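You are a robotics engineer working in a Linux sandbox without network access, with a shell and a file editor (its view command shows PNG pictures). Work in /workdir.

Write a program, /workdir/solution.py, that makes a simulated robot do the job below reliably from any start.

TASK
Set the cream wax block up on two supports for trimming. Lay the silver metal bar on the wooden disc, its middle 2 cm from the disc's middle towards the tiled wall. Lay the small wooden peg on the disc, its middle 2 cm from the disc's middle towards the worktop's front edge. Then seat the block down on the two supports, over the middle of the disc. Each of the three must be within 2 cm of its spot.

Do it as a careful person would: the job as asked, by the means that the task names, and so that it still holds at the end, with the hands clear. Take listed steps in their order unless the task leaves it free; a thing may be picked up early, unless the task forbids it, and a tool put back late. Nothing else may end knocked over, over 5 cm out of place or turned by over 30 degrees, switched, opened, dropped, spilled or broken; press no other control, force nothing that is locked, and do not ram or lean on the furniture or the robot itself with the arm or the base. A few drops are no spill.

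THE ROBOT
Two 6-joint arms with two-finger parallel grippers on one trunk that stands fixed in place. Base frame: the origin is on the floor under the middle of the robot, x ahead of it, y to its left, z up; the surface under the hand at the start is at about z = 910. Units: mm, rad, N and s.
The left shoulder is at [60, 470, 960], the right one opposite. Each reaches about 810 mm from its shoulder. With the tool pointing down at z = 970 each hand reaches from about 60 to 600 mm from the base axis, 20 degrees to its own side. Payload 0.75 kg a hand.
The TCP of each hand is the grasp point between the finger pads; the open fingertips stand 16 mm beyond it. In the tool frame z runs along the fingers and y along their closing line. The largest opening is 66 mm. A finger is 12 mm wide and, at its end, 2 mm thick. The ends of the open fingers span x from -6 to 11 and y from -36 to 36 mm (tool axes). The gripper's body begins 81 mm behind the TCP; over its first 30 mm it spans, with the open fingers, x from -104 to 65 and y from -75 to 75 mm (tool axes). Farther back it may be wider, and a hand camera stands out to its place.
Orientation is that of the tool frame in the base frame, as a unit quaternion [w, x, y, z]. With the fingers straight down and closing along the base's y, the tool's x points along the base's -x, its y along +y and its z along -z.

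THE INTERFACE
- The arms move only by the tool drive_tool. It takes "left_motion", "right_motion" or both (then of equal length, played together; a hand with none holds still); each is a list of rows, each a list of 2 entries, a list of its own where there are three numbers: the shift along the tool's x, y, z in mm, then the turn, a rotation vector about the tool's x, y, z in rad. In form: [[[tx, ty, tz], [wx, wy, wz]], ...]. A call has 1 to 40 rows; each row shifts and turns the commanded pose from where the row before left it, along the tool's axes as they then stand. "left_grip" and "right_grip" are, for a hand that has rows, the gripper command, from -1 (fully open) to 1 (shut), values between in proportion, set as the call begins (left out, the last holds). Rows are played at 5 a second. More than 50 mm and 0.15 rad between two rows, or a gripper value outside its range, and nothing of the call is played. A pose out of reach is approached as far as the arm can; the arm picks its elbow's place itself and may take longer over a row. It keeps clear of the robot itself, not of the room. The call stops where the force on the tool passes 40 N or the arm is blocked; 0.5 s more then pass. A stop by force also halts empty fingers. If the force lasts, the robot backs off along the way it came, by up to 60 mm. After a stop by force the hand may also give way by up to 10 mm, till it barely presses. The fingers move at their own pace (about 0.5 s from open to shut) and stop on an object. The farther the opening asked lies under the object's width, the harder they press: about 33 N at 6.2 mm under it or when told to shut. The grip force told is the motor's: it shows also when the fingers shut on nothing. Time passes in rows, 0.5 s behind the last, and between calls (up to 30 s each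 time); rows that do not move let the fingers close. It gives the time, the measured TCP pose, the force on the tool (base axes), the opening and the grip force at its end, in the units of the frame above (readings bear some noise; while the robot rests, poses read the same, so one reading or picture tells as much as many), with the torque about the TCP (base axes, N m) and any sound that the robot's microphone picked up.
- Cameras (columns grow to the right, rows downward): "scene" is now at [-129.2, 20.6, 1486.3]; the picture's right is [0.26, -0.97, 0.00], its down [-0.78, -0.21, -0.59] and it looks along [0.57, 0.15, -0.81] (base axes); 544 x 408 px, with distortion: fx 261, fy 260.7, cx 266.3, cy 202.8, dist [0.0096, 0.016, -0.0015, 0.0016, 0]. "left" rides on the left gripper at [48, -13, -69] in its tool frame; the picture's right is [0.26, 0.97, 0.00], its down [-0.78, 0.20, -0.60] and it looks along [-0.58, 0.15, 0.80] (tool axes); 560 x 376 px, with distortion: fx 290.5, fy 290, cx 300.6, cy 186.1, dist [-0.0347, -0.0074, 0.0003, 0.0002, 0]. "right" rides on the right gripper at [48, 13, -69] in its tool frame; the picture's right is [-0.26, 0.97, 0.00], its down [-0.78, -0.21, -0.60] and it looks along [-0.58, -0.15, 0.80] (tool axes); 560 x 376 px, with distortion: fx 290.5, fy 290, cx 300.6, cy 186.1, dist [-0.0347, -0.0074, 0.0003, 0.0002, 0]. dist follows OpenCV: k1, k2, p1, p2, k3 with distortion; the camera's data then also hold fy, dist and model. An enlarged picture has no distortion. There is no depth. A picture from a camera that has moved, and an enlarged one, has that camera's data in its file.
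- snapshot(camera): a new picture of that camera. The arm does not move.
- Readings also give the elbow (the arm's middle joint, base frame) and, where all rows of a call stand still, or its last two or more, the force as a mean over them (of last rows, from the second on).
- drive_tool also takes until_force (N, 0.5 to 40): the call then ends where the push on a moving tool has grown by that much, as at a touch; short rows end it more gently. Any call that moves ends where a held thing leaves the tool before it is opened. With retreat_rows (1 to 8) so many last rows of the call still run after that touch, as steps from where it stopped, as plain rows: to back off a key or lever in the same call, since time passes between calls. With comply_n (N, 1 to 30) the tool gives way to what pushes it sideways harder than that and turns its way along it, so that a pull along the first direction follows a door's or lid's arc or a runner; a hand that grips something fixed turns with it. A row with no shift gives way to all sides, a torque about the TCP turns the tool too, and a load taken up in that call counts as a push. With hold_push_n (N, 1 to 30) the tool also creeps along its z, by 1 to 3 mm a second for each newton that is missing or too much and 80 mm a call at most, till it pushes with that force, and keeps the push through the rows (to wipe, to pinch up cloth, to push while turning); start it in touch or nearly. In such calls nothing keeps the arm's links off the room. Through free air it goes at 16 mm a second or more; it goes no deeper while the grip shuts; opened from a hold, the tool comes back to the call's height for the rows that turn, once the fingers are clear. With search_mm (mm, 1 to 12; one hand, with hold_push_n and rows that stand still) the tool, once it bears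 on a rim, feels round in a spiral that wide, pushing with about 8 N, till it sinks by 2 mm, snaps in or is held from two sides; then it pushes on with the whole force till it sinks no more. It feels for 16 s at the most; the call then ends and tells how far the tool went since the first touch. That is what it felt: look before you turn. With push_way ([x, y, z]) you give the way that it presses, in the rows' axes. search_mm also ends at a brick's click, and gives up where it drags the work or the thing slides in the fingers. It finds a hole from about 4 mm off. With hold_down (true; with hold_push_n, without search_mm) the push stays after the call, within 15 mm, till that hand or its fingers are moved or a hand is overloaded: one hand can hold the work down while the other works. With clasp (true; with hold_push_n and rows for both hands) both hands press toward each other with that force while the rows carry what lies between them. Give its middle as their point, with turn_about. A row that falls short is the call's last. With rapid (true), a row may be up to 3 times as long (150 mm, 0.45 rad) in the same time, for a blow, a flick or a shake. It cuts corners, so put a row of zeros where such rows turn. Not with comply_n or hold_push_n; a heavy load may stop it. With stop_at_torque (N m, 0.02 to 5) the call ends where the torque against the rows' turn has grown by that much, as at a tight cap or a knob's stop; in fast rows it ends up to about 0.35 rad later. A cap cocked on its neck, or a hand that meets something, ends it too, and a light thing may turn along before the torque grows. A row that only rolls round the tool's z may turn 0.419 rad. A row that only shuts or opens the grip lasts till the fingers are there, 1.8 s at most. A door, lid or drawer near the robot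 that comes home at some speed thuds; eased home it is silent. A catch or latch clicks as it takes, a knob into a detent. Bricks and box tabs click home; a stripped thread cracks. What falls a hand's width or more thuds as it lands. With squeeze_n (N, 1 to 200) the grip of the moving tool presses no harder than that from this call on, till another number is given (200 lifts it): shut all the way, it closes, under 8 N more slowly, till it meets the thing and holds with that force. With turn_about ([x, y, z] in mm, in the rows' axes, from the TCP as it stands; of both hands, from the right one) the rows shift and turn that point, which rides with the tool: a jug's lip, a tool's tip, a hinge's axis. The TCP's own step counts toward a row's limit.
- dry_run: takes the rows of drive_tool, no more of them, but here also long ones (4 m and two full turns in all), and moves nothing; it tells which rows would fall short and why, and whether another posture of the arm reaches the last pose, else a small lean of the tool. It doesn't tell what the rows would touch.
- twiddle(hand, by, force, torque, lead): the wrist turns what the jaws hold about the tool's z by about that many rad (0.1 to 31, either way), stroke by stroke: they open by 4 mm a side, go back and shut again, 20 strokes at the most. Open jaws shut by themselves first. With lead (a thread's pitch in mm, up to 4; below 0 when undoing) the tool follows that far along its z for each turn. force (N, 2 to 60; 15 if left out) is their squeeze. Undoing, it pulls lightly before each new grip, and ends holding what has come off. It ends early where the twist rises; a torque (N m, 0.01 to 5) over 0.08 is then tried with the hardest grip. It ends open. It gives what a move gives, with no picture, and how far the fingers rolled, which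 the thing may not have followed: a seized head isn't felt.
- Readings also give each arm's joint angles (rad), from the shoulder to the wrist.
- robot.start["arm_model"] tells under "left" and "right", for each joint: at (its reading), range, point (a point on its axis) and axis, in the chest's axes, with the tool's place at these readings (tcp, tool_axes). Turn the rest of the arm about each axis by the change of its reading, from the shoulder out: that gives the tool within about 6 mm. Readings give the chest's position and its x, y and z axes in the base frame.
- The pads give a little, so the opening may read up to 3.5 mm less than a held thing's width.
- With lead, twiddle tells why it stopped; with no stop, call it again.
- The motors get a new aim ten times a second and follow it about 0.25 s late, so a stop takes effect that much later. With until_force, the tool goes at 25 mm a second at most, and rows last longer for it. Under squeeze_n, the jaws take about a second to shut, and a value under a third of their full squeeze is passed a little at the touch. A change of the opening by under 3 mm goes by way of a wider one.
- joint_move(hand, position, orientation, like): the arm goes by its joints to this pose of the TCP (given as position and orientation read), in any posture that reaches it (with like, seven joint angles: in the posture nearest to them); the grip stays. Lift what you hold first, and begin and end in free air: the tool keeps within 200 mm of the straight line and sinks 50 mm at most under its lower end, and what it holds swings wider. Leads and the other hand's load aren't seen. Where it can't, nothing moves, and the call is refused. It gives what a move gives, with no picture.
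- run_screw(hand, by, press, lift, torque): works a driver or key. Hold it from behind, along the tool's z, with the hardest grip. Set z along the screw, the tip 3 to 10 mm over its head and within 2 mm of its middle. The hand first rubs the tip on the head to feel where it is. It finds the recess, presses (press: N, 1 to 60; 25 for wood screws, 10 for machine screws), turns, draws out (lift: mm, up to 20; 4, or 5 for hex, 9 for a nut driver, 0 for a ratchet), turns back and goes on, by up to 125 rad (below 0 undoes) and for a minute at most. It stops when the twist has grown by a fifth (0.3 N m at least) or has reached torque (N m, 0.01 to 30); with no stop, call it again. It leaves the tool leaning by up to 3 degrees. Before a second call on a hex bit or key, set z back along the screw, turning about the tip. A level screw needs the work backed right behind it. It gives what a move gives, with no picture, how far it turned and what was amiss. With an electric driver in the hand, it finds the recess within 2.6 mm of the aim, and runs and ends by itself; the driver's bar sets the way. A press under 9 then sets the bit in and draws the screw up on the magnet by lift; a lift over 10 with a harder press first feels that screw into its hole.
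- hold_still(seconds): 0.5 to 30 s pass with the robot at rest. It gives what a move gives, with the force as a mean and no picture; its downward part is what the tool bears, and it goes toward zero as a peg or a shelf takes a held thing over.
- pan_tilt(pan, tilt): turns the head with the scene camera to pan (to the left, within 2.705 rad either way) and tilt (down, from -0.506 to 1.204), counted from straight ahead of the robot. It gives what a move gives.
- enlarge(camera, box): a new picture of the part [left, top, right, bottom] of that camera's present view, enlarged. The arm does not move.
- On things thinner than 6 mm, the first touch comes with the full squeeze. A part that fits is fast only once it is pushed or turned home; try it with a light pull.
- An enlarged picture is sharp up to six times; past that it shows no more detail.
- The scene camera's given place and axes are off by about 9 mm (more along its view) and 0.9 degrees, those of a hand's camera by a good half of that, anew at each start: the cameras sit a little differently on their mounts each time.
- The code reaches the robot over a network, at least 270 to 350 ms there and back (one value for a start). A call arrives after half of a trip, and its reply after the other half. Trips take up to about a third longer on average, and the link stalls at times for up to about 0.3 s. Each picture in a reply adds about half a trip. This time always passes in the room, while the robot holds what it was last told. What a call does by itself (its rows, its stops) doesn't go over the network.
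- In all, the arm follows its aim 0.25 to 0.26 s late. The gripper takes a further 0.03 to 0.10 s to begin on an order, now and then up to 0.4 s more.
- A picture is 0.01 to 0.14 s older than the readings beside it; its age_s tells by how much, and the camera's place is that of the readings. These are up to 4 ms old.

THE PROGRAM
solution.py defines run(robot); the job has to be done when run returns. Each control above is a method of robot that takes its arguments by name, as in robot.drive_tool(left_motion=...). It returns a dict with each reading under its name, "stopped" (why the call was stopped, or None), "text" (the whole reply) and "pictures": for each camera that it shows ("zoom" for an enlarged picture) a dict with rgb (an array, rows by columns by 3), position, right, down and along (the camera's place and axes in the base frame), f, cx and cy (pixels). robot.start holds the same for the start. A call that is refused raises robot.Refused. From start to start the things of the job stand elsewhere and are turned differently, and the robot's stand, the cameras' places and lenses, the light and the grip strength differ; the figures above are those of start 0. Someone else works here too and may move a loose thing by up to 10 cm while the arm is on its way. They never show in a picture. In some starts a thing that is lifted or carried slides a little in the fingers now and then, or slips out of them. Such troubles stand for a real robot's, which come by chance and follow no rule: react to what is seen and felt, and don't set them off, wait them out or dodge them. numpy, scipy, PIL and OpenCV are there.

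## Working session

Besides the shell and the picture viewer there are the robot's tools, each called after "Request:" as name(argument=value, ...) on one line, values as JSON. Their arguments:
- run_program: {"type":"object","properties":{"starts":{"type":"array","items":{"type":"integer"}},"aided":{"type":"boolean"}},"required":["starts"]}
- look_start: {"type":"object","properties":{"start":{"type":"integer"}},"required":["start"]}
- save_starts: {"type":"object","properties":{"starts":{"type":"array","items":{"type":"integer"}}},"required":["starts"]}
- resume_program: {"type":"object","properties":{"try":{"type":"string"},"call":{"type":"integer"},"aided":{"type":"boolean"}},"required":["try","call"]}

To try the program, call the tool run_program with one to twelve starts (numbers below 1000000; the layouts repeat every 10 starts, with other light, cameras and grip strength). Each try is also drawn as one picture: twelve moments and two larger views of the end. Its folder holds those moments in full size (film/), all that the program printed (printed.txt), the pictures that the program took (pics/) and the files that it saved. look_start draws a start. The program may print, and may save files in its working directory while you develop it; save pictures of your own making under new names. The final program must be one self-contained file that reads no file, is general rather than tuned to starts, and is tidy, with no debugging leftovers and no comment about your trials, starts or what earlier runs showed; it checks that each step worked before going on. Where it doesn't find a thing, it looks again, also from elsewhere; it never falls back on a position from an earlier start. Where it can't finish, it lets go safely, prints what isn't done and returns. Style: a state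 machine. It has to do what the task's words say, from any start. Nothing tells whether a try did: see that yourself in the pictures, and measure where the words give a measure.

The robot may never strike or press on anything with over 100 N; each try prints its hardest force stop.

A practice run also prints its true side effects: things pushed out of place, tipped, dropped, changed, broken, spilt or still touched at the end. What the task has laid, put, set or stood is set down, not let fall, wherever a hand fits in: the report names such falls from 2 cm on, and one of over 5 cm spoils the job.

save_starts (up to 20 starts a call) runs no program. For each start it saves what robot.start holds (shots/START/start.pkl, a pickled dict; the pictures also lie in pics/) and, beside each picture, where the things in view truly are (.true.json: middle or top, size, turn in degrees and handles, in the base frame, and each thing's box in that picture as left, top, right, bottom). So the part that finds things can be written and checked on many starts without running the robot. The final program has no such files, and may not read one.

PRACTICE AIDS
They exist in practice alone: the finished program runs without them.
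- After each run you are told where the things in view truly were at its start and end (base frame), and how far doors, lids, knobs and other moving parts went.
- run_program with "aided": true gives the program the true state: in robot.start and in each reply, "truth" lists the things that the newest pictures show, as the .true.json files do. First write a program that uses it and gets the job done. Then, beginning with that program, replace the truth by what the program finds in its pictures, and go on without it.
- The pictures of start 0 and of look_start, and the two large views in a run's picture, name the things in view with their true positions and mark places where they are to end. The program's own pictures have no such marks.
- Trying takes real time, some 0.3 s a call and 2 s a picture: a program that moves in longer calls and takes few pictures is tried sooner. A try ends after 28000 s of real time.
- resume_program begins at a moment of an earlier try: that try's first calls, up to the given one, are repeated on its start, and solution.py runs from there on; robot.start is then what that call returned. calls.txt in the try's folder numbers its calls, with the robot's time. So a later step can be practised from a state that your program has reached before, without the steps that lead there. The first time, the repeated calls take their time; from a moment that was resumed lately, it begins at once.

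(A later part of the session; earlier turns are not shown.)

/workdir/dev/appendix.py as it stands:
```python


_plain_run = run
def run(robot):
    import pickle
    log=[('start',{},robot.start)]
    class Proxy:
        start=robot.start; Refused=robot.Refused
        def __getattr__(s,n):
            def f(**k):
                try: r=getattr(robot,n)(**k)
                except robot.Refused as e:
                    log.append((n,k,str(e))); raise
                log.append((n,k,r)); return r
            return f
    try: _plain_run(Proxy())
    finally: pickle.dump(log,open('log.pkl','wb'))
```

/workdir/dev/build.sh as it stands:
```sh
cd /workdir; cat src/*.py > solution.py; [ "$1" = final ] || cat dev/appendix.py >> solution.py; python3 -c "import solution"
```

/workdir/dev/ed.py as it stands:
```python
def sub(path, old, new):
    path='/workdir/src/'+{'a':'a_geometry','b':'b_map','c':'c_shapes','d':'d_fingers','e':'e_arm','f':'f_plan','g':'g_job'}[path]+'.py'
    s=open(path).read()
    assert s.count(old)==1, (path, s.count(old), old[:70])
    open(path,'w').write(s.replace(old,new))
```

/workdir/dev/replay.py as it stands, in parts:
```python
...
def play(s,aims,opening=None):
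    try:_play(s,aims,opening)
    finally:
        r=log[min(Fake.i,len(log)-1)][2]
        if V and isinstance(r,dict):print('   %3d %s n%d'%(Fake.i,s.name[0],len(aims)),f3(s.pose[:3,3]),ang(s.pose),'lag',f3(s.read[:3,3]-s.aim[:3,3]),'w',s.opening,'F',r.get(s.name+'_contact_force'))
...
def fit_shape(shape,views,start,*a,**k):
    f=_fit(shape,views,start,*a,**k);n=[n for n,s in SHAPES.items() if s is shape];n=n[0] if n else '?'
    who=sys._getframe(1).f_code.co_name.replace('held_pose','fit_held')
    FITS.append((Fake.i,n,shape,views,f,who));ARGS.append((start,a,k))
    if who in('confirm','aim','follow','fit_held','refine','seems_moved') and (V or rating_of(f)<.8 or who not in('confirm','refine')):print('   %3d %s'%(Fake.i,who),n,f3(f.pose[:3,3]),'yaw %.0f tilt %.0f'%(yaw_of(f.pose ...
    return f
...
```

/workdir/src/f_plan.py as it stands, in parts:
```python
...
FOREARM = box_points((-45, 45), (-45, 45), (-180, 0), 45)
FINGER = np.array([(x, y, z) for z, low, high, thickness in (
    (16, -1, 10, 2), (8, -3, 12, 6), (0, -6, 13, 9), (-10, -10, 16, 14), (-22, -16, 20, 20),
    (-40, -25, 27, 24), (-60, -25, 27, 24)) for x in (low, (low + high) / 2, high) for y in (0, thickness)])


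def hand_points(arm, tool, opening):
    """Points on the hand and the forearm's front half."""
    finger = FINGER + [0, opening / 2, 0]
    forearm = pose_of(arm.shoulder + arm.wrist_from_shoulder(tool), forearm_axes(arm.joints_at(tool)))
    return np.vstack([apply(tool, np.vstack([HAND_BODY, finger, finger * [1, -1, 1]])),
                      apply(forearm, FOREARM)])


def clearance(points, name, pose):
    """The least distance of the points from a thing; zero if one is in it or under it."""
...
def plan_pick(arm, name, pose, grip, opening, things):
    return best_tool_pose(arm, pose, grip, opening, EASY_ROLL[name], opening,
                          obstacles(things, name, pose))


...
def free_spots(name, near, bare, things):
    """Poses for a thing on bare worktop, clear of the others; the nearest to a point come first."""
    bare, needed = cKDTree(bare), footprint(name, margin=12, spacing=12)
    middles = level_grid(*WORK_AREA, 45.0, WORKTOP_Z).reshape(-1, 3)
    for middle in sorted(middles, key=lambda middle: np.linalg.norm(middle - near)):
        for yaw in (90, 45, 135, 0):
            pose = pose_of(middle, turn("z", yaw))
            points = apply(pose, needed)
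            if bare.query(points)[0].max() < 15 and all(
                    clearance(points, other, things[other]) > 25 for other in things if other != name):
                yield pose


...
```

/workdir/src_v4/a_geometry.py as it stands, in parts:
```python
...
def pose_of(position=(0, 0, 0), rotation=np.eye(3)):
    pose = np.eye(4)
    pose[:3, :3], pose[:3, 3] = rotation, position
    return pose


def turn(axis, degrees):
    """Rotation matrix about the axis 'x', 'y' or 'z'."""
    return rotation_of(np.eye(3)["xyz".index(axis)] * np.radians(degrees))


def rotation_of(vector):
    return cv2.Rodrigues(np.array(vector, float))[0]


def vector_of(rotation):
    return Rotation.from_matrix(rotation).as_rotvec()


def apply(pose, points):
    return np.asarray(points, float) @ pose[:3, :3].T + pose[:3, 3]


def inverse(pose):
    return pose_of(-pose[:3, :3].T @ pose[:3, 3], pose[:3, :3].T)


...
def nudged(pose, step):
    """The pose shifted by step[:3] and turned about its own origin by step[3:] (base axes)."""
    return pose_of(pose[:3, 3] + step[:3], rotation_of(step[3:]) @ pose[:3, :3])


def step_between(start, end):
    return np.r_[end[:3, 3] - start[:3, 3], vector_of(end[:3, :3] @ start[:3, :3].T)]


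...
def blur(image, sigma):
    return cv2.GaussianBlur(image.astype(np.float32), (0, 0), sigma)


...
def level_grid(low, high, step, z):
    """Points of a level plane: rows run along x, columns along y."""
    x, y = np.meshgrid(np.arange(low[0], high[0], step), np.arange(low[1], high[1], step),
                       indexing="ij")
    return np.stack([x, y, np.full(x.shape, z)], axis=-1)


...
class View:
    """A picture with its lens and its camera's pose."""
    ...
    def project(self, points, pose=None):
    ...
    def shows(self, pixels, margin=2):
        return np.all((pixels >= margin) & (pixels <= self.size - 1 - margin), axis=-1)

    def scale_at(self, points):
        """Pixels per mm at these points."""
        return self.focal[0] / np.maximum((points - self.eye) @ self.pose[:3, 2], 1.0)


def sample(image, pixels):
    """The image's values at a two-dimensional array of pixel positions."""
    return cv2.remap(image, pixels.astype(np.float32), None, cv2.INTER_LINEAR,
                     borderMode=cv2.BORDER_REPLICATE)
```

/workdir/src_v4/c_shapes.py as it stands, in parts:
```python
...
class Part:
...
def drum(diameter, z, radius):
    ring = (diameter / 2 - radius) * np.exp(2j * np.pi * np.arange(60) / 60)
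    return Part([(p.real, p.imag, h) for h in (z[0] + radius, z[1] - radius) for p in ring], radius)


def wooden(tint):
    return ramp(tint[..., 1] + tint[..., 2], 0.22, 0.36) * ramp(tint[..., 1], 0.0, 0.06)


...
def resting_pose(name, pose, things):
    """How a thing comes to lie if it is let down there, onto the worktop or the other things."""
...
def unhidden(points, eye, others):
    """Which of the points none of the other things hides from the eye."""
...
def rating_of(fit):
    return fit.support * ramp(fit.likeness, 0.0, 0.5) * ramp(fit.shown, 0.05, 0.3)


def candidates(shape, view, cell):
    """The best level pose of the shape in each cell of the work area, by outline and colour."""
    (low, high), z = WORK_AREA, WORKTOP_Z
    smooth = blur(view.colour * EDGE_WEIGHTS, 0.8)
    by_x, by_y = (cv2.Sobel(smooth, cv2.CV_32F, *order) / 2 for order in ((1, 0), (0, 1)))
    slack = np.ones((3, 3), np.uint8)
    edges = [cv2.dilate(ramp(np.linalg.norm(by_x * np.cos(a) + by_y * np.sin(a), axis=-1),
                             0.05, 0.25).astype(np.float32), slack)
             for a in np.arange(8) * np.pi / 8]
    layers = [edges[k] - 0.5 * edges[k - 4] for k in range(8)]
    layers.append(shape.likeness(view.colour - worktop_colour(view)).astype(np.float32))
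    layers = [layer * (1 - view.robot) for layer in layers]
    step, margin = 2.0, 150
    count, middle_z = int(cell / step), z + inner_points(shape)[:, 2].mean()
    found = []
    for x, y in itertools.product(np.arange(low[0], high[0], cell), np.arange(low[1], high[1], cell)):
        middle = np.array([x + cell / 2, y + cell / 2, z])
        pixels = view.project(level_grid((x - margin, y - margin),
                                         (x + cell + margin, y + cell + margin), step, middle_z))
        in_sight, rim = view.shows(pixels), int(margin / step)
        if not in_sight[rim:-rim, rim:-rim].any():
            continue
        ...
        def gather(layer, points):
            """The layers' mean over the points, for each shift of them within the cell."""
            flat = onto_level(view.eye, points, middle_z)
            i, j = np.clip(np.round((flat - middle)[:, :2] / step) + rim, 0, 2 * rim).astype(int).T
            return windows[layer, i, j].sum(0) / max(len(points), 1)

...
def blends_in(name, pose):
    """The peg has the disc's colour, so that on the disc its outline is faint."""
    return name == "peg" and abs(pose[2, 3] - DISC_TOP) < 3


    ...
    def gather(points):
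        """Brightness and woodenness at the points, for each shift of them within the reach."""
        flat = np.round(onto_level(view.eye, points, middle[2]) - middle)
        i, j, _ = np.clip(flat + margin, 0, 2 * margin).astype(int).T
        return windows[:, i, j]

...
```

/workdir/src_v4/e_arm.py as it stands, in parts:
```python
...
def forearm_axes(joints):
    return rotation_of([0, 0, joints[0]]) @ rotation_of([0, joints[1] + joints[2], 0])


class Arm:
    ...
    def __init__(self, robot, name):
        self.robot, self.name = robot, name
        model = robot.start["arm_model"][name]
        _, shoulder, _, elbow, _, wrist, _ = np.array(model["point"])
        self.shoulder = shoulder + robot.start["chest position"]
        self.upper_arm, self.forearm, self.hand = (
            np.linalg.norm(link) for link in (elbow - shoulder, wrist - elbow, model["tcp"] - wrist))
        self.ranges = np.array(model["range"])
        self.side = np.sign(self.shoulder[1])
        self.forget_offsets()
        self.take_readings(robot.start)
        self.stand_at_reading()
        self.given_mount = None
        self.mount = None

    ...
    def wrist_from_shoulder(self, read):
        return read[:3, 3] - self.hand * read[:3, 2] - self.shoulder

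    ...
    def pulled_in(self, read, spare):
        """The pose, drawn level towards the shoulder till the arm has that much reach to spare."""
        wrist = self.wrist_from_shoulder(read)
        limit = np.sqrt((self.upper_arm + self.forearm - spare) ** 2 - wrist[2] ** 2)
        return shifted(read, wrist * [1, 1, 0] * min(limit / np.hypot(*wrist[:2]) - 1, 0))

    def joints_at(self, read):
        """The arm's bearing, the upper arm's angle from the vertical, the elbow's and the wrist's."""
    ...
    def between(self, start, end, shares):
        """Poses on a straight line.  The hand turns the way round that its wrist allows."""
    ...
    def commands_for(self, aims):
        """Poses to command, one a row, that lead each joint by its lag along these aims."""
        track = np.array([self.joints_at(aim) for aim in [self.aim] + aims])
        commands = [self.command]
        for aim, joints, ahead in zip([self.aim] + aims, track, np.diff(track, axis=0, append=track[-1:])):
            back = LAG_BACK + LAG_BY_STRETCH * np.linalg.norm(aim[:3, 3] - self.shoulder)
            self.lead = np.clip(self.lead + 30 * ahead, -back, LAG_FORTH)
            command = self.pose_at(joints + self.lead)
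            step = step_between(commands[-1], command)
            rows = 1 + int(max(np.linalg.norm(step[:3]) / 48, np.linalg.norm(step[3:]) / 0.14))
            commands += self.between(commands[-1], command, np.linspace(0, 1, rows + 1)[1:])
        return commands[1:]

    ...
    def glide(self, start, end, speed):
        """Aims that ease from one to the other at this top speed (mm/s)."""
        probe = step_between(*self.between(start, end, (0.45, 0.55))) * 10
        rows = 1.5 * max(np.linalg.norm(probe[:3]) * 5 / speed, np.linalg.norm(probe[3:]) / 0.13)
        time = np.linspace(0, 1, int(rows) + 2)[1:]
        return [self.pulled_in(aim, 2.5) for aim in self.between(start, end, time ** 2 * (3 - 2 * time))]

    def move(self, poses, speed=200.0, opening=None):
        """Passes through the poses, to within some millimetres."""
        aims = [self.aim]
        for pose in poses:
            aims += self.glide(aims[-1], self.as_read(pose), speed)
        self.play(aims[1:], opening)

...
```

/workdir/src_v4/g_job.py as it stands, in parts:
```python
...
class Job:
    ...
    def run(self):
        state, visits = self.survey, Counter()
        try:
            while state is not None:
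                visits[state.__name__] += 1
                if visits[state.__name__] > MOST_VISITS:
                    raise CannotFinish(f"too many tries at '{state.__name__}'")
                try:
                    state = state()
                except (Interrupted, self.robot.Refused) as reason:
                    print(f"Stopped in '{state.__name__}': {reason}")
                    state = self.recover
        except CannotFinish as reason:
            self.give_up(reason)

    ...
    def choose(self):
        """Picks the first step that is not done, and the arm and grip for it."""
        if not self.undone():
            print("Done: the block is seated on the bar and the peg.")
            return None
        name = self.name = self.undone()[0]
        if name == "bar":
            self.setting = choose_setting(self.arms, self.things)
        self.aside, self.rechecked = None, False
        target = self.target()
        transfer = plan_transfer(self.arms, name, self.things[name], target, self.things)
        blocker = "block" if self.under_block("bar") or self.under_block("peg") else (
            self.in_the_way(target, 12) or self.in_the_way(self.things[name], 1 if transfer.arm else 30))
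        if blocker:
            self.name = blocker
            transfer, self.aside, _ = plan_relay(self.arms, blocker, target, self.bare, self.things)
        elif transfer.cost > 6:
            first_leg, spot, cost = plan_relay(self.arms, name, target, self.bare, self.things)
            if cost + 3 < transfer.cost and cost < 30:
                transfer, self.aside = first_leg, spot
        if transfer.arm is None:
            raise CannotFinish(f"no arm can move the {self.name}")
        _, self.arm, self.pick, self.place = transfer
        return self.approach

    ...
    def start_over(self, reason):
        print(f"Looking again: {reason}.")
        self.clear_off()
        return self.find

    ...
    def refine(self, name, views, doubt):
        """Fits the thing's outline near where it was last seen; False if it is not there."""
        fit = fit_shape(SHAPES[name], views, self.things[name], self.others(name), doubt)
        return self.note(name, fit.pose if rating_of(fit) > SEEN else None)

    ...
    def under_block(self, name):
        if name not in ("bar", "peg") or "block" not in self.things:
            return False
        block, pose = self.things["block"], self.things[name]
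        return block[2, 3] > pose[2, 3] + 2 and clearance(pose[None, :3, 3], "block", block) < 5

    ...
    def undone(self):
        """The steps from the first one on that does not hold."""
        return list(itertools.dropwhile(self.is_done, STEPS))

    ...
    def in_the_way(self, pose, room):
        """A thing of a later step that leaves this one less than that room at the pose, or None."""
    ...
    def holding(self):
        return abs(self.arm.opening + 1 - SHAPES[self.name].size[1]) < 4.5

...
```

```bash
cd /workdir && diff -r src src_v4 && echo same; awk '{ if (length($0) > 100) print FILENAME": "FNR": "$0 }' src/*.py; cat dev/ed.py
```

```text
same
src/a_geometry.py: 111:     axes = [np.linspace(low, high, int(np.ceil((high - low) / spacing)) + 1) for low, high in (x, y, z)]
src/c_shapes.py: 61:     "pitcher": Shape((124, 124, 112), [drum(116, (109, 112), 1.0)], dark, True, 0.55),    # its mouth
src/c_shapes.py: 143:     return np.vstack([part.core.mean(0) + (part.core[::1 + len(part.core) // 16] - part.core.mean(0))
src/c_shapes.py: 254:     in_sight = view.shows(pixels) & (sample(view.robot, pixels) == 0) & unhidden(points, view.eye, others)
src/c_shapes.py: 278:     for x, y in itertools.product(np.arange(low[0], high[0], cell), np.arange(low[1], high[1], cell)):
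src/c_shapes.py: 322:     windows = sliding_window_view(np.float32([tint[..., 0], wooden(tint)]), (side, side), axis=(1, 2))
src/c_shapes.py: 334:         top, wood = gather(apply(pose, np.clip(points, core.min(0), core.max(0)) * [1, 1, 0] + UP * height))
src/c_shapes.py: 339:         score = blur(np.prod([line[edge].sum(0) / max(edge.sum(), 1) for edge in edges], 0) ** 0.25, 0.7)
src/d_fingers.py: 8:     """Points on the edges of both fingertips (tool frame), and the way out of the finger at each."""
src/d_fingers.py: 41:         return sample(light, places + gap * ways[:, None]) - sample(light, places - gap * ways[:, None])
src/e_arm.py: 33:     """One arm.  Its poses are true ones, as the cameras have them, unless called 'read' or 'aim'."""
src/e_arm.py: 41:             np.linalg.norm(link) for link in (elbow - shoulder, wrist - elbow, model["tcp"] - wrist))
src/e_arm.py: 52:         self.read = pose_of(reply[self.name + "_position"], Rotation.from_quat([x, y, z, w]).as_matrix())
src/e_arm.py: 78:         axes = np.array([UP, hinge, hinge, along, forearm @ rotation_of(UP * joints[3])[:, 1], pose[:3, 2]])
src/e_arm.py: 111:         """The arm's bearing, the upper arm's angle from the vertical, the elbow's and the wrist's."""
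src/e_arm.py: 114:         bends = np.arccos(np.clip((span ** 2 + links ** 2 - links[::-1] ** 2) / (2 * span * links), -1, 1))
src/e_arm.py: 115:         joints = [np.arctan2(wrist[1], wrist[0]), np.arccos(wrist[2] / span) - bends[0], bends.sum()]
src/e_arm.py: 124:         return pose_of(self.shoulder + upper_arm + self.forearm * forearm[:, 2] + self.hand * tool[:, 2], tool)
src/e_arm.py: 130:             heading, roll, pitch = Rotation.from_matrix(pose[:3, :3] @ FINGERS_DOWN).as_euler("ZXY", True)
src/e_arm.py: 133:             ends.append(np.r_[pose[:3, 3], outward + (heading - outward + 180) % 360 - 180, -pitch, roll])
src/e_arm.py: 143:         for aim, joints, ahead in zip([self.aim] + aims, track, np.diff(track, axis=0, append=track[-1:])):
src/e_arm.py: 158:             order = {self.name + "_motion": [[step[:3, 3].tolist(), vector_of(step[:3, :3]).tolist()]
src/e_arm.py: 175:         return [self.pulled_in(aim, 2.5) for aim in self.between(start, end, time ** 2 * (3 - 2 * time))]
src/e_arm.py: 186:         self.play(self.glide(self.aim, nudged(self.aim, step_between(self.pose, pose)), speed), opening)
src/f_plan.py: 9:     "block": [Hold(0, 5, FULL_OPENING, 0), Hold(-10, 5, FULL_OPENING, 0.7), Hold(0, 11, FULL_OPENING, 5)],
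src/f_plan.py: 28:     (-40, -25, 27, 24), (-60, -25, 27, 24)) for x in (low, (low + high) / 2, high) for y in (0, thickness)])
src/f_plan.py: 34:     forearm = pose_of(arm.shoulder + arm.wrist_from_shoulder(tool), forearm_axes(arm.joints_at(tool)))
src/f_plan.py: 46:             sideways = np.maximum(np.linalg.norm(local[:, :2], axis=1) - SHAPES[name].size[0] / 2, 0)
src/f_plan.py: 141:                     clearance(points, other, things[other]) > 25 for other in things if other != name):
src/f_plan.py: 172:         return min(clearance(hand_points(arm, pose, FULL_OPENING), "pitcher", pitcher) for pose in poses)
src/f_plan.py: 202:         return pose_of(spot - rotation[:, 0] * (SPOTS[name] * TO_WALL @ rotation[:, 0]) / 2, rotation)
src/f_plan.py: 208:     return resting_pose(name, over_gap, {support: things[support] for support in ("disc", "bar", "peg")})
src/f_plan.py: 228:     return min([plain] + [Setting(plain.yaw, 7 * turn("z", angle)[:, 0]) for angle in range(0, 360, 45)],
src/g_job.py: 15:         size = self.wide.size * np.clip(width * self.wide.scale_at(point) / self.wide.size[0], 1 / 6, 1)
src/g_job.py: 17:         reply = self.robot.enlarge(camera="scene", box=np.r_[corner, corner + size].astype(int).tolist())
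src/g_job.py: 42:     """The grip on a thing that has swung, once setting it down has turned it back in the fingers."""
src/g_job.py: 53:         return rating_of(fit._replace(shown=1)) - 0.003 * np.linalg.norm(slip[:3]) - 0.3 * abs(slip[4])
src/g_job.py: 61:         best = max(best, fit_shape(shape, views, swung @ inverse(grip) @ pose_of(slide), {}, IN_HAND),
src/g_job.py: 182:             self.in_the_way(target, 12) or self.in_the_way(self.things[name], 1 if transfer.arm else 30))
src/g_job.py: 227:         return self.lift if self.holding() else self.start_over(f"the fingers missed the {self.name}")
src/g_job.py: 243:         """Checks the place and how the thing sits in the fingers, and plans the last move by both."""
src/g_job.py: 259:         return self.carry if np.hypot(*lack[:2]) > 20 or np.linalg.norm(lack[3:]) > 0.2 else self.set_down
src/g_job.py: 262:         """Backs off with the thing, looks again, and finds a way to its place, else to a free spot."""
src/g_job.py: 280:         self.things[self.name] = resting_pose(self.name, self.arm.pose @ inverse(self.grip), self.things)
src/g_job.py: 314:         print(f"Not done ({reason}): " + ", ".join(f"the {name} is not in place" for name in self.undone()))
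src/g_job.py: 334:         """Whether views with the hands clear show the thing about where it was, or the block on it."""
src/g_job.py: 416:         if not self.refine(self.name, views, doubt) and not blends_in(self.name, self.things[self.name]):
def sub(path, old, new):
    path='/workdir/src/'+{'a':'a_geometry','b':'b_map','c':'c_shapes','d':'d_fingers','e':'e_arm','f':'f_plan','g':'g_job'}[path]+'.py'
    s=open(path).read()
    assert s.count(old)==1, (path, s.count(old), old[:70])
    open(path,'w').write(s.replace(old,new))
```

```bash
cd /workdir && cat dev/replay.py | head -80; PYTHONPATH=dev python3 - <<'E'
from ed import sub
sub('a','''    axes = [np.linspace(low, high, int(np.ceil((high - low) / spacing)) + 1) for low, high in (x, y, z)]
''','''    axes = [np.linspace(low, high, int(np.ceil((high - low) / spacing)) + 1)
            for low, high in (x, y, z)]
''')
sub('c','''    "pitcher": Shape((124, 124, 112), [drum(116, (109, 112), 1.0)], dark, True, 0.55),    # its mouth
''','''    "pitcher": Shape((124, 124, 112), [drum(116, (109, 112), 1.0)], dark, True, 0.55),  # its mouth
''')
sub('c','''    return np.vstack([part.core.mean(0) + (part.core[::1 + len(part.core) // 16] - part.core.mean(0))
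                      * share for part in shape.parts[:2] for share in (0.3, 0.7)])
''','''    cores = [part.core for part in shape.parts[:2]]
    return np.vstack([core.mean(0) + (core[::1 + len(core) // 16] - core.mean(0)) * share
                      for core in cores for share in (0.3, 0.7)])
''')
sub('c','''    in_sight = view.shows(pixels) & (sample(view.robot, pixels) == 0) & unhidden(points, view.eye, others)
''','''    in_sight = view.shows(pixels) & (sample(view.robot, pixels) == 0)
    in_sight &= unhidden(points, view.eye, others)
''')
sub('c','''    for x, y in itertools.product(np.arange(low[0], high[0], cell), np.arange(low[1], high[1], cell)):
''','''    for x, y, z in level_grid(*WORK_AREA, cell, WORKTOP_Z).reshape(-1, 3):
''')
sub('c','''    (low, high), z = WORK_AREA, WORKTOP_Z
''','')
sub('c','''int(cell / step), z + inner_points''','''int(cell / step), WORKTOP_Z + inner_points''')
sub('c','''    windows = sliding_window_view(np.float32([tint[..., 0], wooden(tint)]), (side, side), axis=(1, 2))
''','''    layers = np.float32([tint[..., 0], wooden(tint)])
    windows = sliding_window_view(layers, (side, side), axis=(1, 2))
''')
sub('c','''        top, wood = gather(apply(pose, np.clip(points, core.min(0), core.max(0)) * [1, 1, 0] + UP * height))
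''','''        on_top = np.clip(points, core.min(0), core.max(0)) * [1, 1, 0] + UP * height
        top, wood = gather(apply(pose, on_top))
''')
sub('c','''        score = blur(np.prod([line[edge].sum(0) / max(edge.sum(), 1) for edge in edges], 0) ** 0.25, 0.7)
''','''        by_edge = [line[edge].sum(0) / max(edge.sum(), 1) for edge in edges]
        score = blur(np.prod(by_edge, 0) ** 0.25, 0.7)
''')
sub('d','''"""Points on the edges of both fingertips (tool frame), and the way out of the finger at each."""''','''"""Points on the edges of both fingertips, and the way out of the finger (tool frame)."""''')
sub('d','''        return sample(light, places + gap * ways[:, None]) - sample(light, places - gap * ways[:, None])
''','''        out = gap * ways[:, None]
        return sample(light, places + out) - sample(light, places - out)
''')
sub('e','''"""One arm.  Its poses are true ones, as the cameras have them, unless called 'read' or 'aim'."""''','''"""One arm.  Its poses are as the cameras have them, unless called 'read' or 'aim'."""''')
sub('e','''        self.upper_arm, self.forearm, self.hand = (
            np.linalg.norm(link) for link in (elbow - shoulder, wrist - elbow, model["tcp"] - wrist))
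''','''        self.upper_arm, self.forearm, self.hand = np.linalg.norm(
            [elbow - shoulder, wrist - elbow, model["tcp"] - wrist], axis=1)
''')
sub('e','''        self.read = pose_of(reply[self.name + "_position"], Rotation.from_quat([x, y, z, w]).as_matrix())
''','''        rotation = Rotation.from_quat([x, y, z, w]).as_matrix()
        self.read = pose_of(reply[self.name + "_position"], rotation)
''')
sub('e','''        axes = np.array([UP, hinge, hinge, along, forearm @ rotation_of(UP * joints[3])[:, 1], pose[:3, 2]])
''','''        wrist_hinge = forearm @ rotation_of(UP * joints[3])[:, 1]
        axes = np.array([UP, hinge, hinge, along, wrist_hinge, pose[:3, 2]])
''')
sub('e','''"""The arm's bearing, the upper arm's angle from the vertical, the elbow's and the wrist's."""''','''"""The arm's bearing and the angles of the upper arm (from upright), elbow and wrist."""''')
sub('e','''        bends = np.arccos(np.clip((span ** 2 + links ** 2 - links[::-1] ** 2) / (2 * span * links), -1, 1))
        joints = [np.arctan2(wrist[1], wrist[0]), np.arccos(wrist[2] / span) - bends[0], bends.sum()]
''','''        cosines = (span ** 2 + links ** 2 - links[::-1] ** 2) / (2 * span * links)
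        bends, bearing = np.arccos(np.clip(cosines, -1, 1)), np.arctan2(wrist[1], wrist[0])
        joints = [bearing, np.arccos(wrist[2] / span) - bends[0], bends.sum()]
''')
sub('e','''        return pose_of(self.shoulder + upper_arm + self.forearm * forearm[:, 2] + self.hand * tool[:, 2], tool)
''','''        wrist = self.shoulder + upper_arm + self.forearm * forearm[:, 2]
        return pose_of(wrist + self.hand * tool[:, 2], tool)
''')
sub('e','''            heading, roll, pitch = Rotation.from_matrix(pose[:3, :3] @ FINGERS_DOWN).as_euler("ZXY", True)
            wrist = self.wrist_from_shoulder(pose)
            outward = np.degrees(np.arctan2(wrist[1], wrist[0]))
            ends.append(np.r_[pose[:3, 3], outward + (heading - outward + 180) % 360 - 180, -pitch, roll])
''','''            rotation = Rotation.from_matrix(pose[:3, :3] @ FINGERS_DOWN)
            heading, roll, pitch = rotation.as_euler("ZXY", degrees=True)
            wrist = self.wrist_from_shoulder(pose)
            outward = np.degrees(np.arctan2(wrist[1], wrist[0]))
            heading = outward + (heading - outward + 180) % 360 - 180
            ends.append(np.r_[pose[:3, 3], heading, -pitch, roll])
''')
sub('e','''        track = np.array([self.joints_at(aim) for aim in [self.aim] + aims])
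        commands = [self.command]
        for aim, joints, ahead in zip([self.aim] + aims, track, np.diff(track, axis=0, append=track[-1:])):
''','''        aims, commands = [self.aim] + aims, [self.command]
        track = np.array([self.joints_at(aim) for aim in aims])
        for aim, joints, ahead in zip(aims, track, np.diff(track, axis=0, append=track[-1:])):
''')
sub('e','''            order = {self.name + "_motion": [[step[:3, 3].tolist(), vector_of(step[:3, :3]).tolist()]
                                             for step in steps]}
''','''            rows = [[step[:3, 3].tolist(), vector_of(step[:3, :3]).tolist()] for step in steps]
            order = {self.name + "_motion": rows}
''')
sub('e','''        return [self.pulled_in(aim, 2.5) for aim in self.between(start, end, time ** 2 * (3 - 2 * time))]
''','''        eased = time ** 2 * (3 - 2 * time)
        return [self.pulled_in(aim, 2.5) for aim in self.between(start, end, eased)]
''')
sub('e','''        self.play(self.glide(self.aim, nudged(self.aim, step_between(self.pose, pose)), speed), opening)
''','''        aim = nudged(self.aim, step_between(self.pose, pose))
        self.play(self.glide(self.aim, aim, speed), opening)
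''')
sub('f','''    "block": [Hold(0, 5, FULL_OPENING, 0), Hold(-10, 5, FULL_OPENING, 0.7), Hold(0, 11, FULL_OPENING, 5)],
''','''    "block": [Hold(0, 5, FULL_OPENING, 0), Hold(-10, 5, FULL_OPENING, 0.7),
              Hold(0, 11, FULL_OPENING, 5)],
''')
sub('f','''FINGER = np.array([(x, y, z) for z, low, high, thickness in (
    (16, -1, 10, 2), (8, -3, 12, 6), (0, -6, 13, 9), (-10, -10, 16, 14), (-22, -16, 20, 20),
    (-40, -25, 27, 24), (-60, -25, 27, 24)) for x in (low, (low + high) / 2, high) for y in (0, thickness)])
''','''FINGER_SECTIONS = ((16, -1, 10, 2), (8, -3, 12, 6), (0, -6, 13, 9), (-10, -10, 16, 14),
                   (-22, -16, 20, 20), (-40, -25, 27, 24), (-60, -25, 27, 24))
FINGER = np.array([(x, y, z) for z, low, high, thickness in FINGER_SECTIONS
                   for x in (low, (low + high) / 2, high) for y in (0, thickness)])
''')
sub('f','''    forearm = pose_of(arm.shoulder + arm.wrist_from_shoulder(tool), forearm_axes(arm.joints_at(tool)))
''','''    wrist = arm.shoulder + arm.wrist_from_shoulder(tool)
    forearm = pose_of(wrist, forearm_axes(arm.joints_at(tool)))
''')
sub('f','''            sideways = np.maximum(np.linalg.norm(local[:, :2], axis=1) - SHAPES[name].size[0] / 2, 0)
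''','''            radius = SHAPES[name].size[0] / 2
            sideways = np.maximum(np.linalg.norm(local[:, :2], axis=1) - radius, 0)
''')
sub('f','''            if bare.query(points)[0].max() < 15 and all(
                    clearance(points, other, things[other]) > 25 for other in things if other != name):
''','''            gaps = (clearance(points, other, things[other]) for other in things if other != name)
            if bare.query(points)[0].max() < 15 and all(gap > 25 for gap in gaps):
''')
sub('f','''        return min(clearance(hand_points(arm, pose, FULL_OPENING), "pitcher", pitcher) for pose in poses)
''','''        return min(clearance(hand_points(arm, pose, FULL_OPENING), "pitcher", pitcher)
                   for pose in poses)
''')
sub('f','''        return pose_of(spot - rotation[:, 0] * (SPOTS[name] * TO_WALL @ rotation[:, 0]) / 2, rotation)
''','''        out_of_line = rotation[:, 0] * (SPOTS[name] * TO_WALL @ rotation[:, 0])
        return pose_of(spot - out_of_line / 2, rotation)
''')
sub('f','''    return resting_pose(name, over_gap, {support: things[support] for support in ("disc", "bar", "peg")})
''','''    return resting_pose(name, over_gap, {base: things[base] for base in ("disc", "bar", "peg")})
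''')
sub('f','''    return min([plain] + [Setting(plain.yaw, 7 * turn("z", angle)[:, 0]) for angle in range(0, 360, 45)],
               key=cost)
''','''    shifts = [7 * turn("z", angle)[:, 0] for angle in range(0, 360, 45)]
    return min([plain] + [Setting(plain.yaw, shift) for shift in shifts], key=cost)
''')
sub('g','''        size = self.wide.size * np.clip(width * self.wide.scale_at(point) / self.wide.size[0], 1 / 6, 1)
        corner = np.clip(self.wide.project(point) - size / 2, 0, self.wide.size - size)
        reply = self.robot.enlarge(camera="scene", box=np.r_[corner, corner + size].astype(int).tolist())
        view = View(reply["pictures"]["zoom"])
''','''        share = width * self.wide.scale_at(point) / self.wide.size[0]
        size = self.wide.size * np.clip(share, 1 / 6, 1)
        corner = np.clip(self.wide.project(point) - size / 2, 0, self.wide.size - size)
        part = np.r_[corner, corner + size].astype(int).tolist()
        view = View(self.robot.enlarge(camera="scene", box=part)["pictures"]["zoom"])
''')
sub('g','''"""The grip on a thing that has swung, once setting it down has turned it back in the fingers."""''','''"""The grip on a thing that has swung, once setting it down has turned it back."""''')
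sub('g','''        return rating_of(fit._replace(shown=1)) - 0.003 * np.linalg.norm(slip[:3]) - 0.3 * abs(slip[4])
''','''        surprise = 0.003 * np.linalg.norm(slip[:3]) + 0.3 * abs(slip[4])
        return rating_of(fit._replace(shown=1)) - surprise
''')
sub('g','''        best = max(best, fit_shape(shape, views, swung @ inverse(grip) @ pose_of(slide), {}, IN_HAND),
                   key=belief)
''','''        guess = swung @ inverse(grip) @ pose_of(slide)
        best = max(best, fit_shape(shape, views, guess, {}, IN_HAND), key=belief)
''')
sub('g','''        blocker = "block" if self.under_block("bar") or self.under_block("peg") else (
            self.in_the_way(target, 12) or self.in_the_way(self.things[name], 1 if transfer.arm else 30))
''','''        if self.under_block("bar") or self.under_block("peg"):
            blocker = "block"
        else:
            blocker = (self.in_the_way(target, 12)
                       or self.in_the_way(self.things[name], 1 if transfer.arm else 30))
''')
sub('g','''        return self.lift if self.holding() else self.start_over(f"the fingers missed the {self.name}")
''','''        return self.lift if self.holding() else self.start_over(f"the {self.name} was missed")
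''')
sub('g','''"""Checks the place and how the thing sits in the fingers, and plans the last move by both."""''','''"""Checks the place and how the thing sits in the fingers, and plans the last move."""''')
sub('g','''        return self.carry if np.hypot(*lack[:2]) > 20 or np.linalg.norm(lack[3:]) > 0.2 else self.set_down
''','''        far_off = np.hypot(*lack[:2]) > 20 or np.linalg.norm(lack[3:]) > 0.2
        return self.carry if far_off else self.set_down
''')
sub('g','''"""Backs off with the thing, looks again, and finds a way to its place, else to a free spot."""''','''"""Backs off, looks again, and finds a way to the thing's place, else to a free spot."""''')
sub('g','''        self.things[self.name] = resting_pose(self.name, self.arm.pose @ inverse(self.grip), self.things)
''','''        held = self.arm.pose @ inverse(self.grip)
        self.things[self.name] = resting_pose(self.name, held, self.things)
''')
sub('g','''        print(f"Not done ({reason}): " + ", ".join(f"the {name} is not in place" for name in self.undone()))
''','''        left = ", ".join(f"the {name} is not in place" for name in self.undone())
        print(f"Not done ({reason}): {left}.")
''')
sub('g','''"""Whether views with the hands clear show the thing about where it was, or the block on it."""''','''"""Whether views with the hands clear show the thing where it was, or the block on it."""''')
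sub('g','''        if not self.refine(self.name, views, doubt) and not blends_in(self.name, self.things[self.name]):
            return False
        pick = plan_pick(self.arm, self.name, self.things[self.name], self.pick.grip,
                         self.pick.opening, self.things)
''','''        name = self.name
        if not self.refine(name, views, doubt) and not blends_in(name, self.things[name]):
            return False
        pick = plan_pick(self.arm, name, self.things[name], self.pick.grip, self.pick.opening,
                         self.things)
''')
sub('g','''        except CannotFinish as reason:
''','''        except (CannotFinish, np.linalg.LinAlgError, cv2.error) as reason:
''')
E
sh dev/build.sh; awk '{ if (length($0) > 100) print FILENAME": "FNR": "$0 }' src/*.py; cat /tmp/r.sh
```

```text
"""replay.py RUNDIR [-v] : replays a logged run with its own program and traces it."""
import sys,pickle,numpy as np,os
sys.path.insert(0,'/workdir/dev')
np.set_printoptions(precision=1,suppress=True,linewidth=200)
d=sys.argv[1];V='-v' in sys.argv
src=open(d+'/solution.py').read().split('_plain_run = run')[0]
exec(compile(src,'sol','exec'))
log=pickle.load(open(d+'/log.pkl','rb'))
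class End(BaseException):pass
class Fake:
    start=log[0][2];i=0
    class Refused(Exception):pass
    def __getattr__(s,n):
        def f(**k):
            Fake.i+=1
            if Fake.i>=len(log) or log[Fake.i][0]!=n: print('DIVERGED',n);raise End
            r=log[Fake.i][2]
            if isinstance(r,str): raise s.Refused(r)
            return r
        return f
def ang(T):
    h,r,p=Rotation.from_matrix(T[:3,:3]@FINGERS_DOWN).as_euler('ZXY',True);return '(h%.0f l%.0f r%.0f)'%(h,-p,r)
def f3(v): return '['+' '.join('%.1f'%x for x in v)+']'
_vi=View.__init__
def vi(s,p): _vi(s,p);s.rgb=p['rgb'];s.call=Fake.i
View.__init__=vi
_play=Arm.play
def play(s,aims,opening=None):
    try:_play(s,aims,opening)
    finally:
        r=log[min(Fake.i,len(log)-1)][2]
        if V and isinstance(r,dict):print('   %3d %s n%d'%(Fake.i,s.name[0],len(aims)),f3(s.pose[:3,3]),ang(s.pose),'lag',f3(s.read[:3,3]-s.aim[:3,3]),'w',s.opening,'F',r.get(s.name+'_contact_force'))
Arm.play=play
LOOKS=[];_look=Arm.look
def look(s,w):
    v,m=_look(s,w)
    LOOKS.append((Fake.i,s.name,s.read,s.pose,0 if m is None else len(m[0]),s.opening))
    print('   %3d look'%Fake.i,s.name[0],None if m is None else len(m[0]),f3(step_between(s.read,s.pose)*[1,1,1,57,57,57]));return v,m
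Arm.look=look
FITS=[];ARGS=[]
_fit=fit_shape
def fit_shape(shape,views,start,*a,**k):
    f=_fit(shape,views,start,*a,**k);n=[n for n,s in SHAPES.items() if s is shape];n=n[0] if n else '?'
    who=sys._getframe(1).f_code.co_name.replace('held_pose','fit_held')
    FITS.append((Fake.i,n,shape,views,f,who));ARGS.append((start,a,k))
    if who in('confirm','aim','follow','fit_held','refine','seems_moved') and (V or rating_of(f)<.8 or who not in('confirm','refine')):print('   %3d %s'%(Fake.i,who),n,f3(f.pose[:3,3]),'yaw %.0f tilt %.0f'%(yaw_of(f.pose),tilt_of(f.pose)),'d',f3((inverse(start)@f.pose)[:3,3]),'sup %.2f shown %.2f like %.2f'%f[1:4])
    return f
def wrap(n):
    o=getattr(Job,n)
    def g(s):
        t=[r['time_s'] for _,_,r in log[:Fake.i+1] if isinstance(r,dict) and 'time_s' in r][-1]
        x=''
        if n=='find' and s.overview:
            for a in s.arms:
                k=max(k for k,l in enumerate(LOOKS) if l[1]==a.name);l=LOOKS[k];LOOKS[k]=(l[0],l[1],l[2],nudged(l[2],a.error) if hasattr(a,"error") else a.as_seen(l[2]),l[4],l[5])
        if n=='approach':x='%s %s pick %s %s place %s %s aside=%s'%(s.name,s.arm.name,f3(s.pick.tool[:3,3]),ang(s.pick.tool),f3(s.place.tool[:3,3]),ang(s.place.tool),s.aside is not None)
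        if n=='set_down':x='%s %s'%(f3(s.place.tool[:3,3]),ang(s.place.tool))
        if n=='choose':x=' '.join('%s%s%.0f'%(k,f3(p[:3,3]),yaw_of(p)) for k,p in s.things.items())
        if V or x:print(Fake.i,'t%.0f'%t,n,x)
        return o(s)
    g.__name__=n;setattr(Job,n,g)
for n in 'survey calibrate find look_elsewhere choose approach grasp lift carry aim rethink set_down check recover'.split():
    if hasattr(Job,n):wrap(n)
FOLLOW=[];_fo=Job.follow
def follow(s,views,doubt):
    FOLLOW.append((Fake.i,s.name,dict(s.things),[(v.call,v.pose) for v in views]));return _fo(s,views,doubt)
Job.follow=follow
job=Job(Fake())
try: job.run()
except End: pass
for a in sys.argv[2:]:
    if a.startswith('-d'):
        from mont import mont
        calls=[int(x) for x in a[2:].split(',') if x];ims={}
        for i,n,sh,views,f,who in FITS:
            if (i in calls or not calls) and who in('confirm','aim','follow','fit_held','refine','seems_moved') and len(views)<3:
                for v in views:
                    im=ims.setdefault(v.call,cv2.putText(v.rgb[:,:,::-1].copy(),str(v.call),(5,20),0,.6,(0,0,255),2))
                    for u in v.project(apply(f.pose,outline(sh,f.pose,v.eye,3)[0])):
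                        if v.shows(u): im[int(u[1]+.5),int(u[0]+.5)]=(255,0,0)
for r in "$@"; do python3 dev/replay.py runs/$r -s > runs/$r/trace.txt 2>&1; done
```

```bash
cd /workdir && cat > dev/same.py <<'E'
import sys,pickle,glob,numpy as np
src=''.join(open(f).read() for f in sorted(glob.glob('/workdir/src/*.py')))
for d in sys.argv[1:]:
    g={};exec(compile(src,'sol','exec'),g)
    log=pickle.load(open('/workdir/runs/'+d+'/log.pkl','rb'))
    class End(BaseException):pass
    class Fake:
        start=log[0][2];i=0;worst=0
        class Refused(Exception):pass
        def __getattr__(s,n):
            def f(**k):
                Fake.i+=1
                if Fake.i>=len(log) or log[Fake.i][0]!=n or set(k)!=set(log[Fake.i][1]): print(d,'DIVERGED',Fake.i,n);raise End
                for a,v in k.items():
                    w=log[Fake.i][1][a]
                    if isinstance(v,str): assert v==w
                    elif np.shape(v)!=np.shape(w): print(d,'SHAPE',Fake.i);raise End
                    else: Fake.worst=max(Fake.worst,np.abs(np.array(v)-np.array(w)).max())
                r=log[Fake.i][2]
                if isinstance(r,str): raise s.Refused(r)
                return r
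            return f
    try: g['run'](Fake())
    except End: pass
    print(d,Fake.i,len(log)-1,Fake.worst)
E
(python3 dev/same.py 012_start41 012_start52 > /tmp/a.txt 2>&1 &  python3 dev/same.py 012_start47 012_start53 > /tmp/b.txt 2>&1; wait); cat /tmp/a.txt /tmp/b.txt
```

```text
012_start41 SHAPE 34
012_start41 34 90 6.1185005156528405
Done: the block is seated on the bar and the peg.
012_start52 77 77 15.362333192287679
Done: the block is seated on the bar and the peg.
012_start47 77 77 10.759338754482997
Done: the block is seated on the bar and the peg.
012_start53 78 78 0.9276042022382995
```

```bash
cd /workdir && cat src_v4/*.py dev/appendix.py | diff runs/012_start41/solution.py - | head -150
```

```text
1138c1138,1139
<     over_gap = bar @ pose_of([0, 0.55 * apply(inverse(bar), things["peg"][:3, 3])[1], 0])
---
>     (along, _, _), (_, across, _) = apply(inverse(bar), [spot, things["peg"][:3, 3]])
>     over_gap = bar @ pose_of([np.clip(along, -2, 2), 0.55 * across, 0])
```

```bash
cd /workdir && cat > dev/same2.py <<'E'
import sys,pickle,glob,numpy as np
def calls(folder,d):
    src=''.join(open(f).read() for f in sorted(glob.glob('/workdir/%s/*.py'%folder)))
    g={};exec(compile(src,'sol','exec'),g)
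    log=pickle.load(open('/workdir/runs/'+d+'/log.pkl','rb'));out=[]
    class End(BaseException):pass
    class Fake:
        start=log[0][2];i=0
        class Refused(Exception):pass
        def __getattr__(s,n):
            def f(**k):
                Fake.i+=1;out.append((n,k))
                if Fake.i>=len(log) or log[Fake.i][0]!=n: raise End
                return log[Fake.i][2]
            return f
    try: g['run'](Fake())
    except End: pass
    return out
for d in sys.argv[1:]:
    a,b=calls('src',d),calls('src_v4',d);worst=0
    for (n,k),(m,l) in zip(a,b):
        assert n==m
        for key in k:
            if not isinstance(k[key],str): worst=max(worst,np.abs(np.array(k[key])-np.array(l[key])).max())
    print(d,len(a),len(b),worst)
E
(python3 dev/same2.py 012_start52 > /tmp/a.txt 2>&1 &  python3 dev/same2.py 012_start47 > /tmp/b.txt 2>&1; wait); cat /tmp/a.txt /tmp/b.txt
```

```text
Done: the block is seated on the bar and the peg.
Done: the block is seated on the bar and the peg.
012_start52 77 77 0
Done: the block is seated on the bar and the peg.
Done: the block is seated on the bar and the peg.
012_start47 77 77 0
```

```bash
cd /workdir && cp -r src src_v5 && sh dev/build.sh final && tail -5 solution.py && md5sum solution.py
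```

```text
            arm.move([raised] + route(arm, raised, arm.rest_pose, self.things), speed=230)


def run(robot):
    Job(robot).run()
14fed30aa919fd89dff128c38e926bd9  solution.py
```

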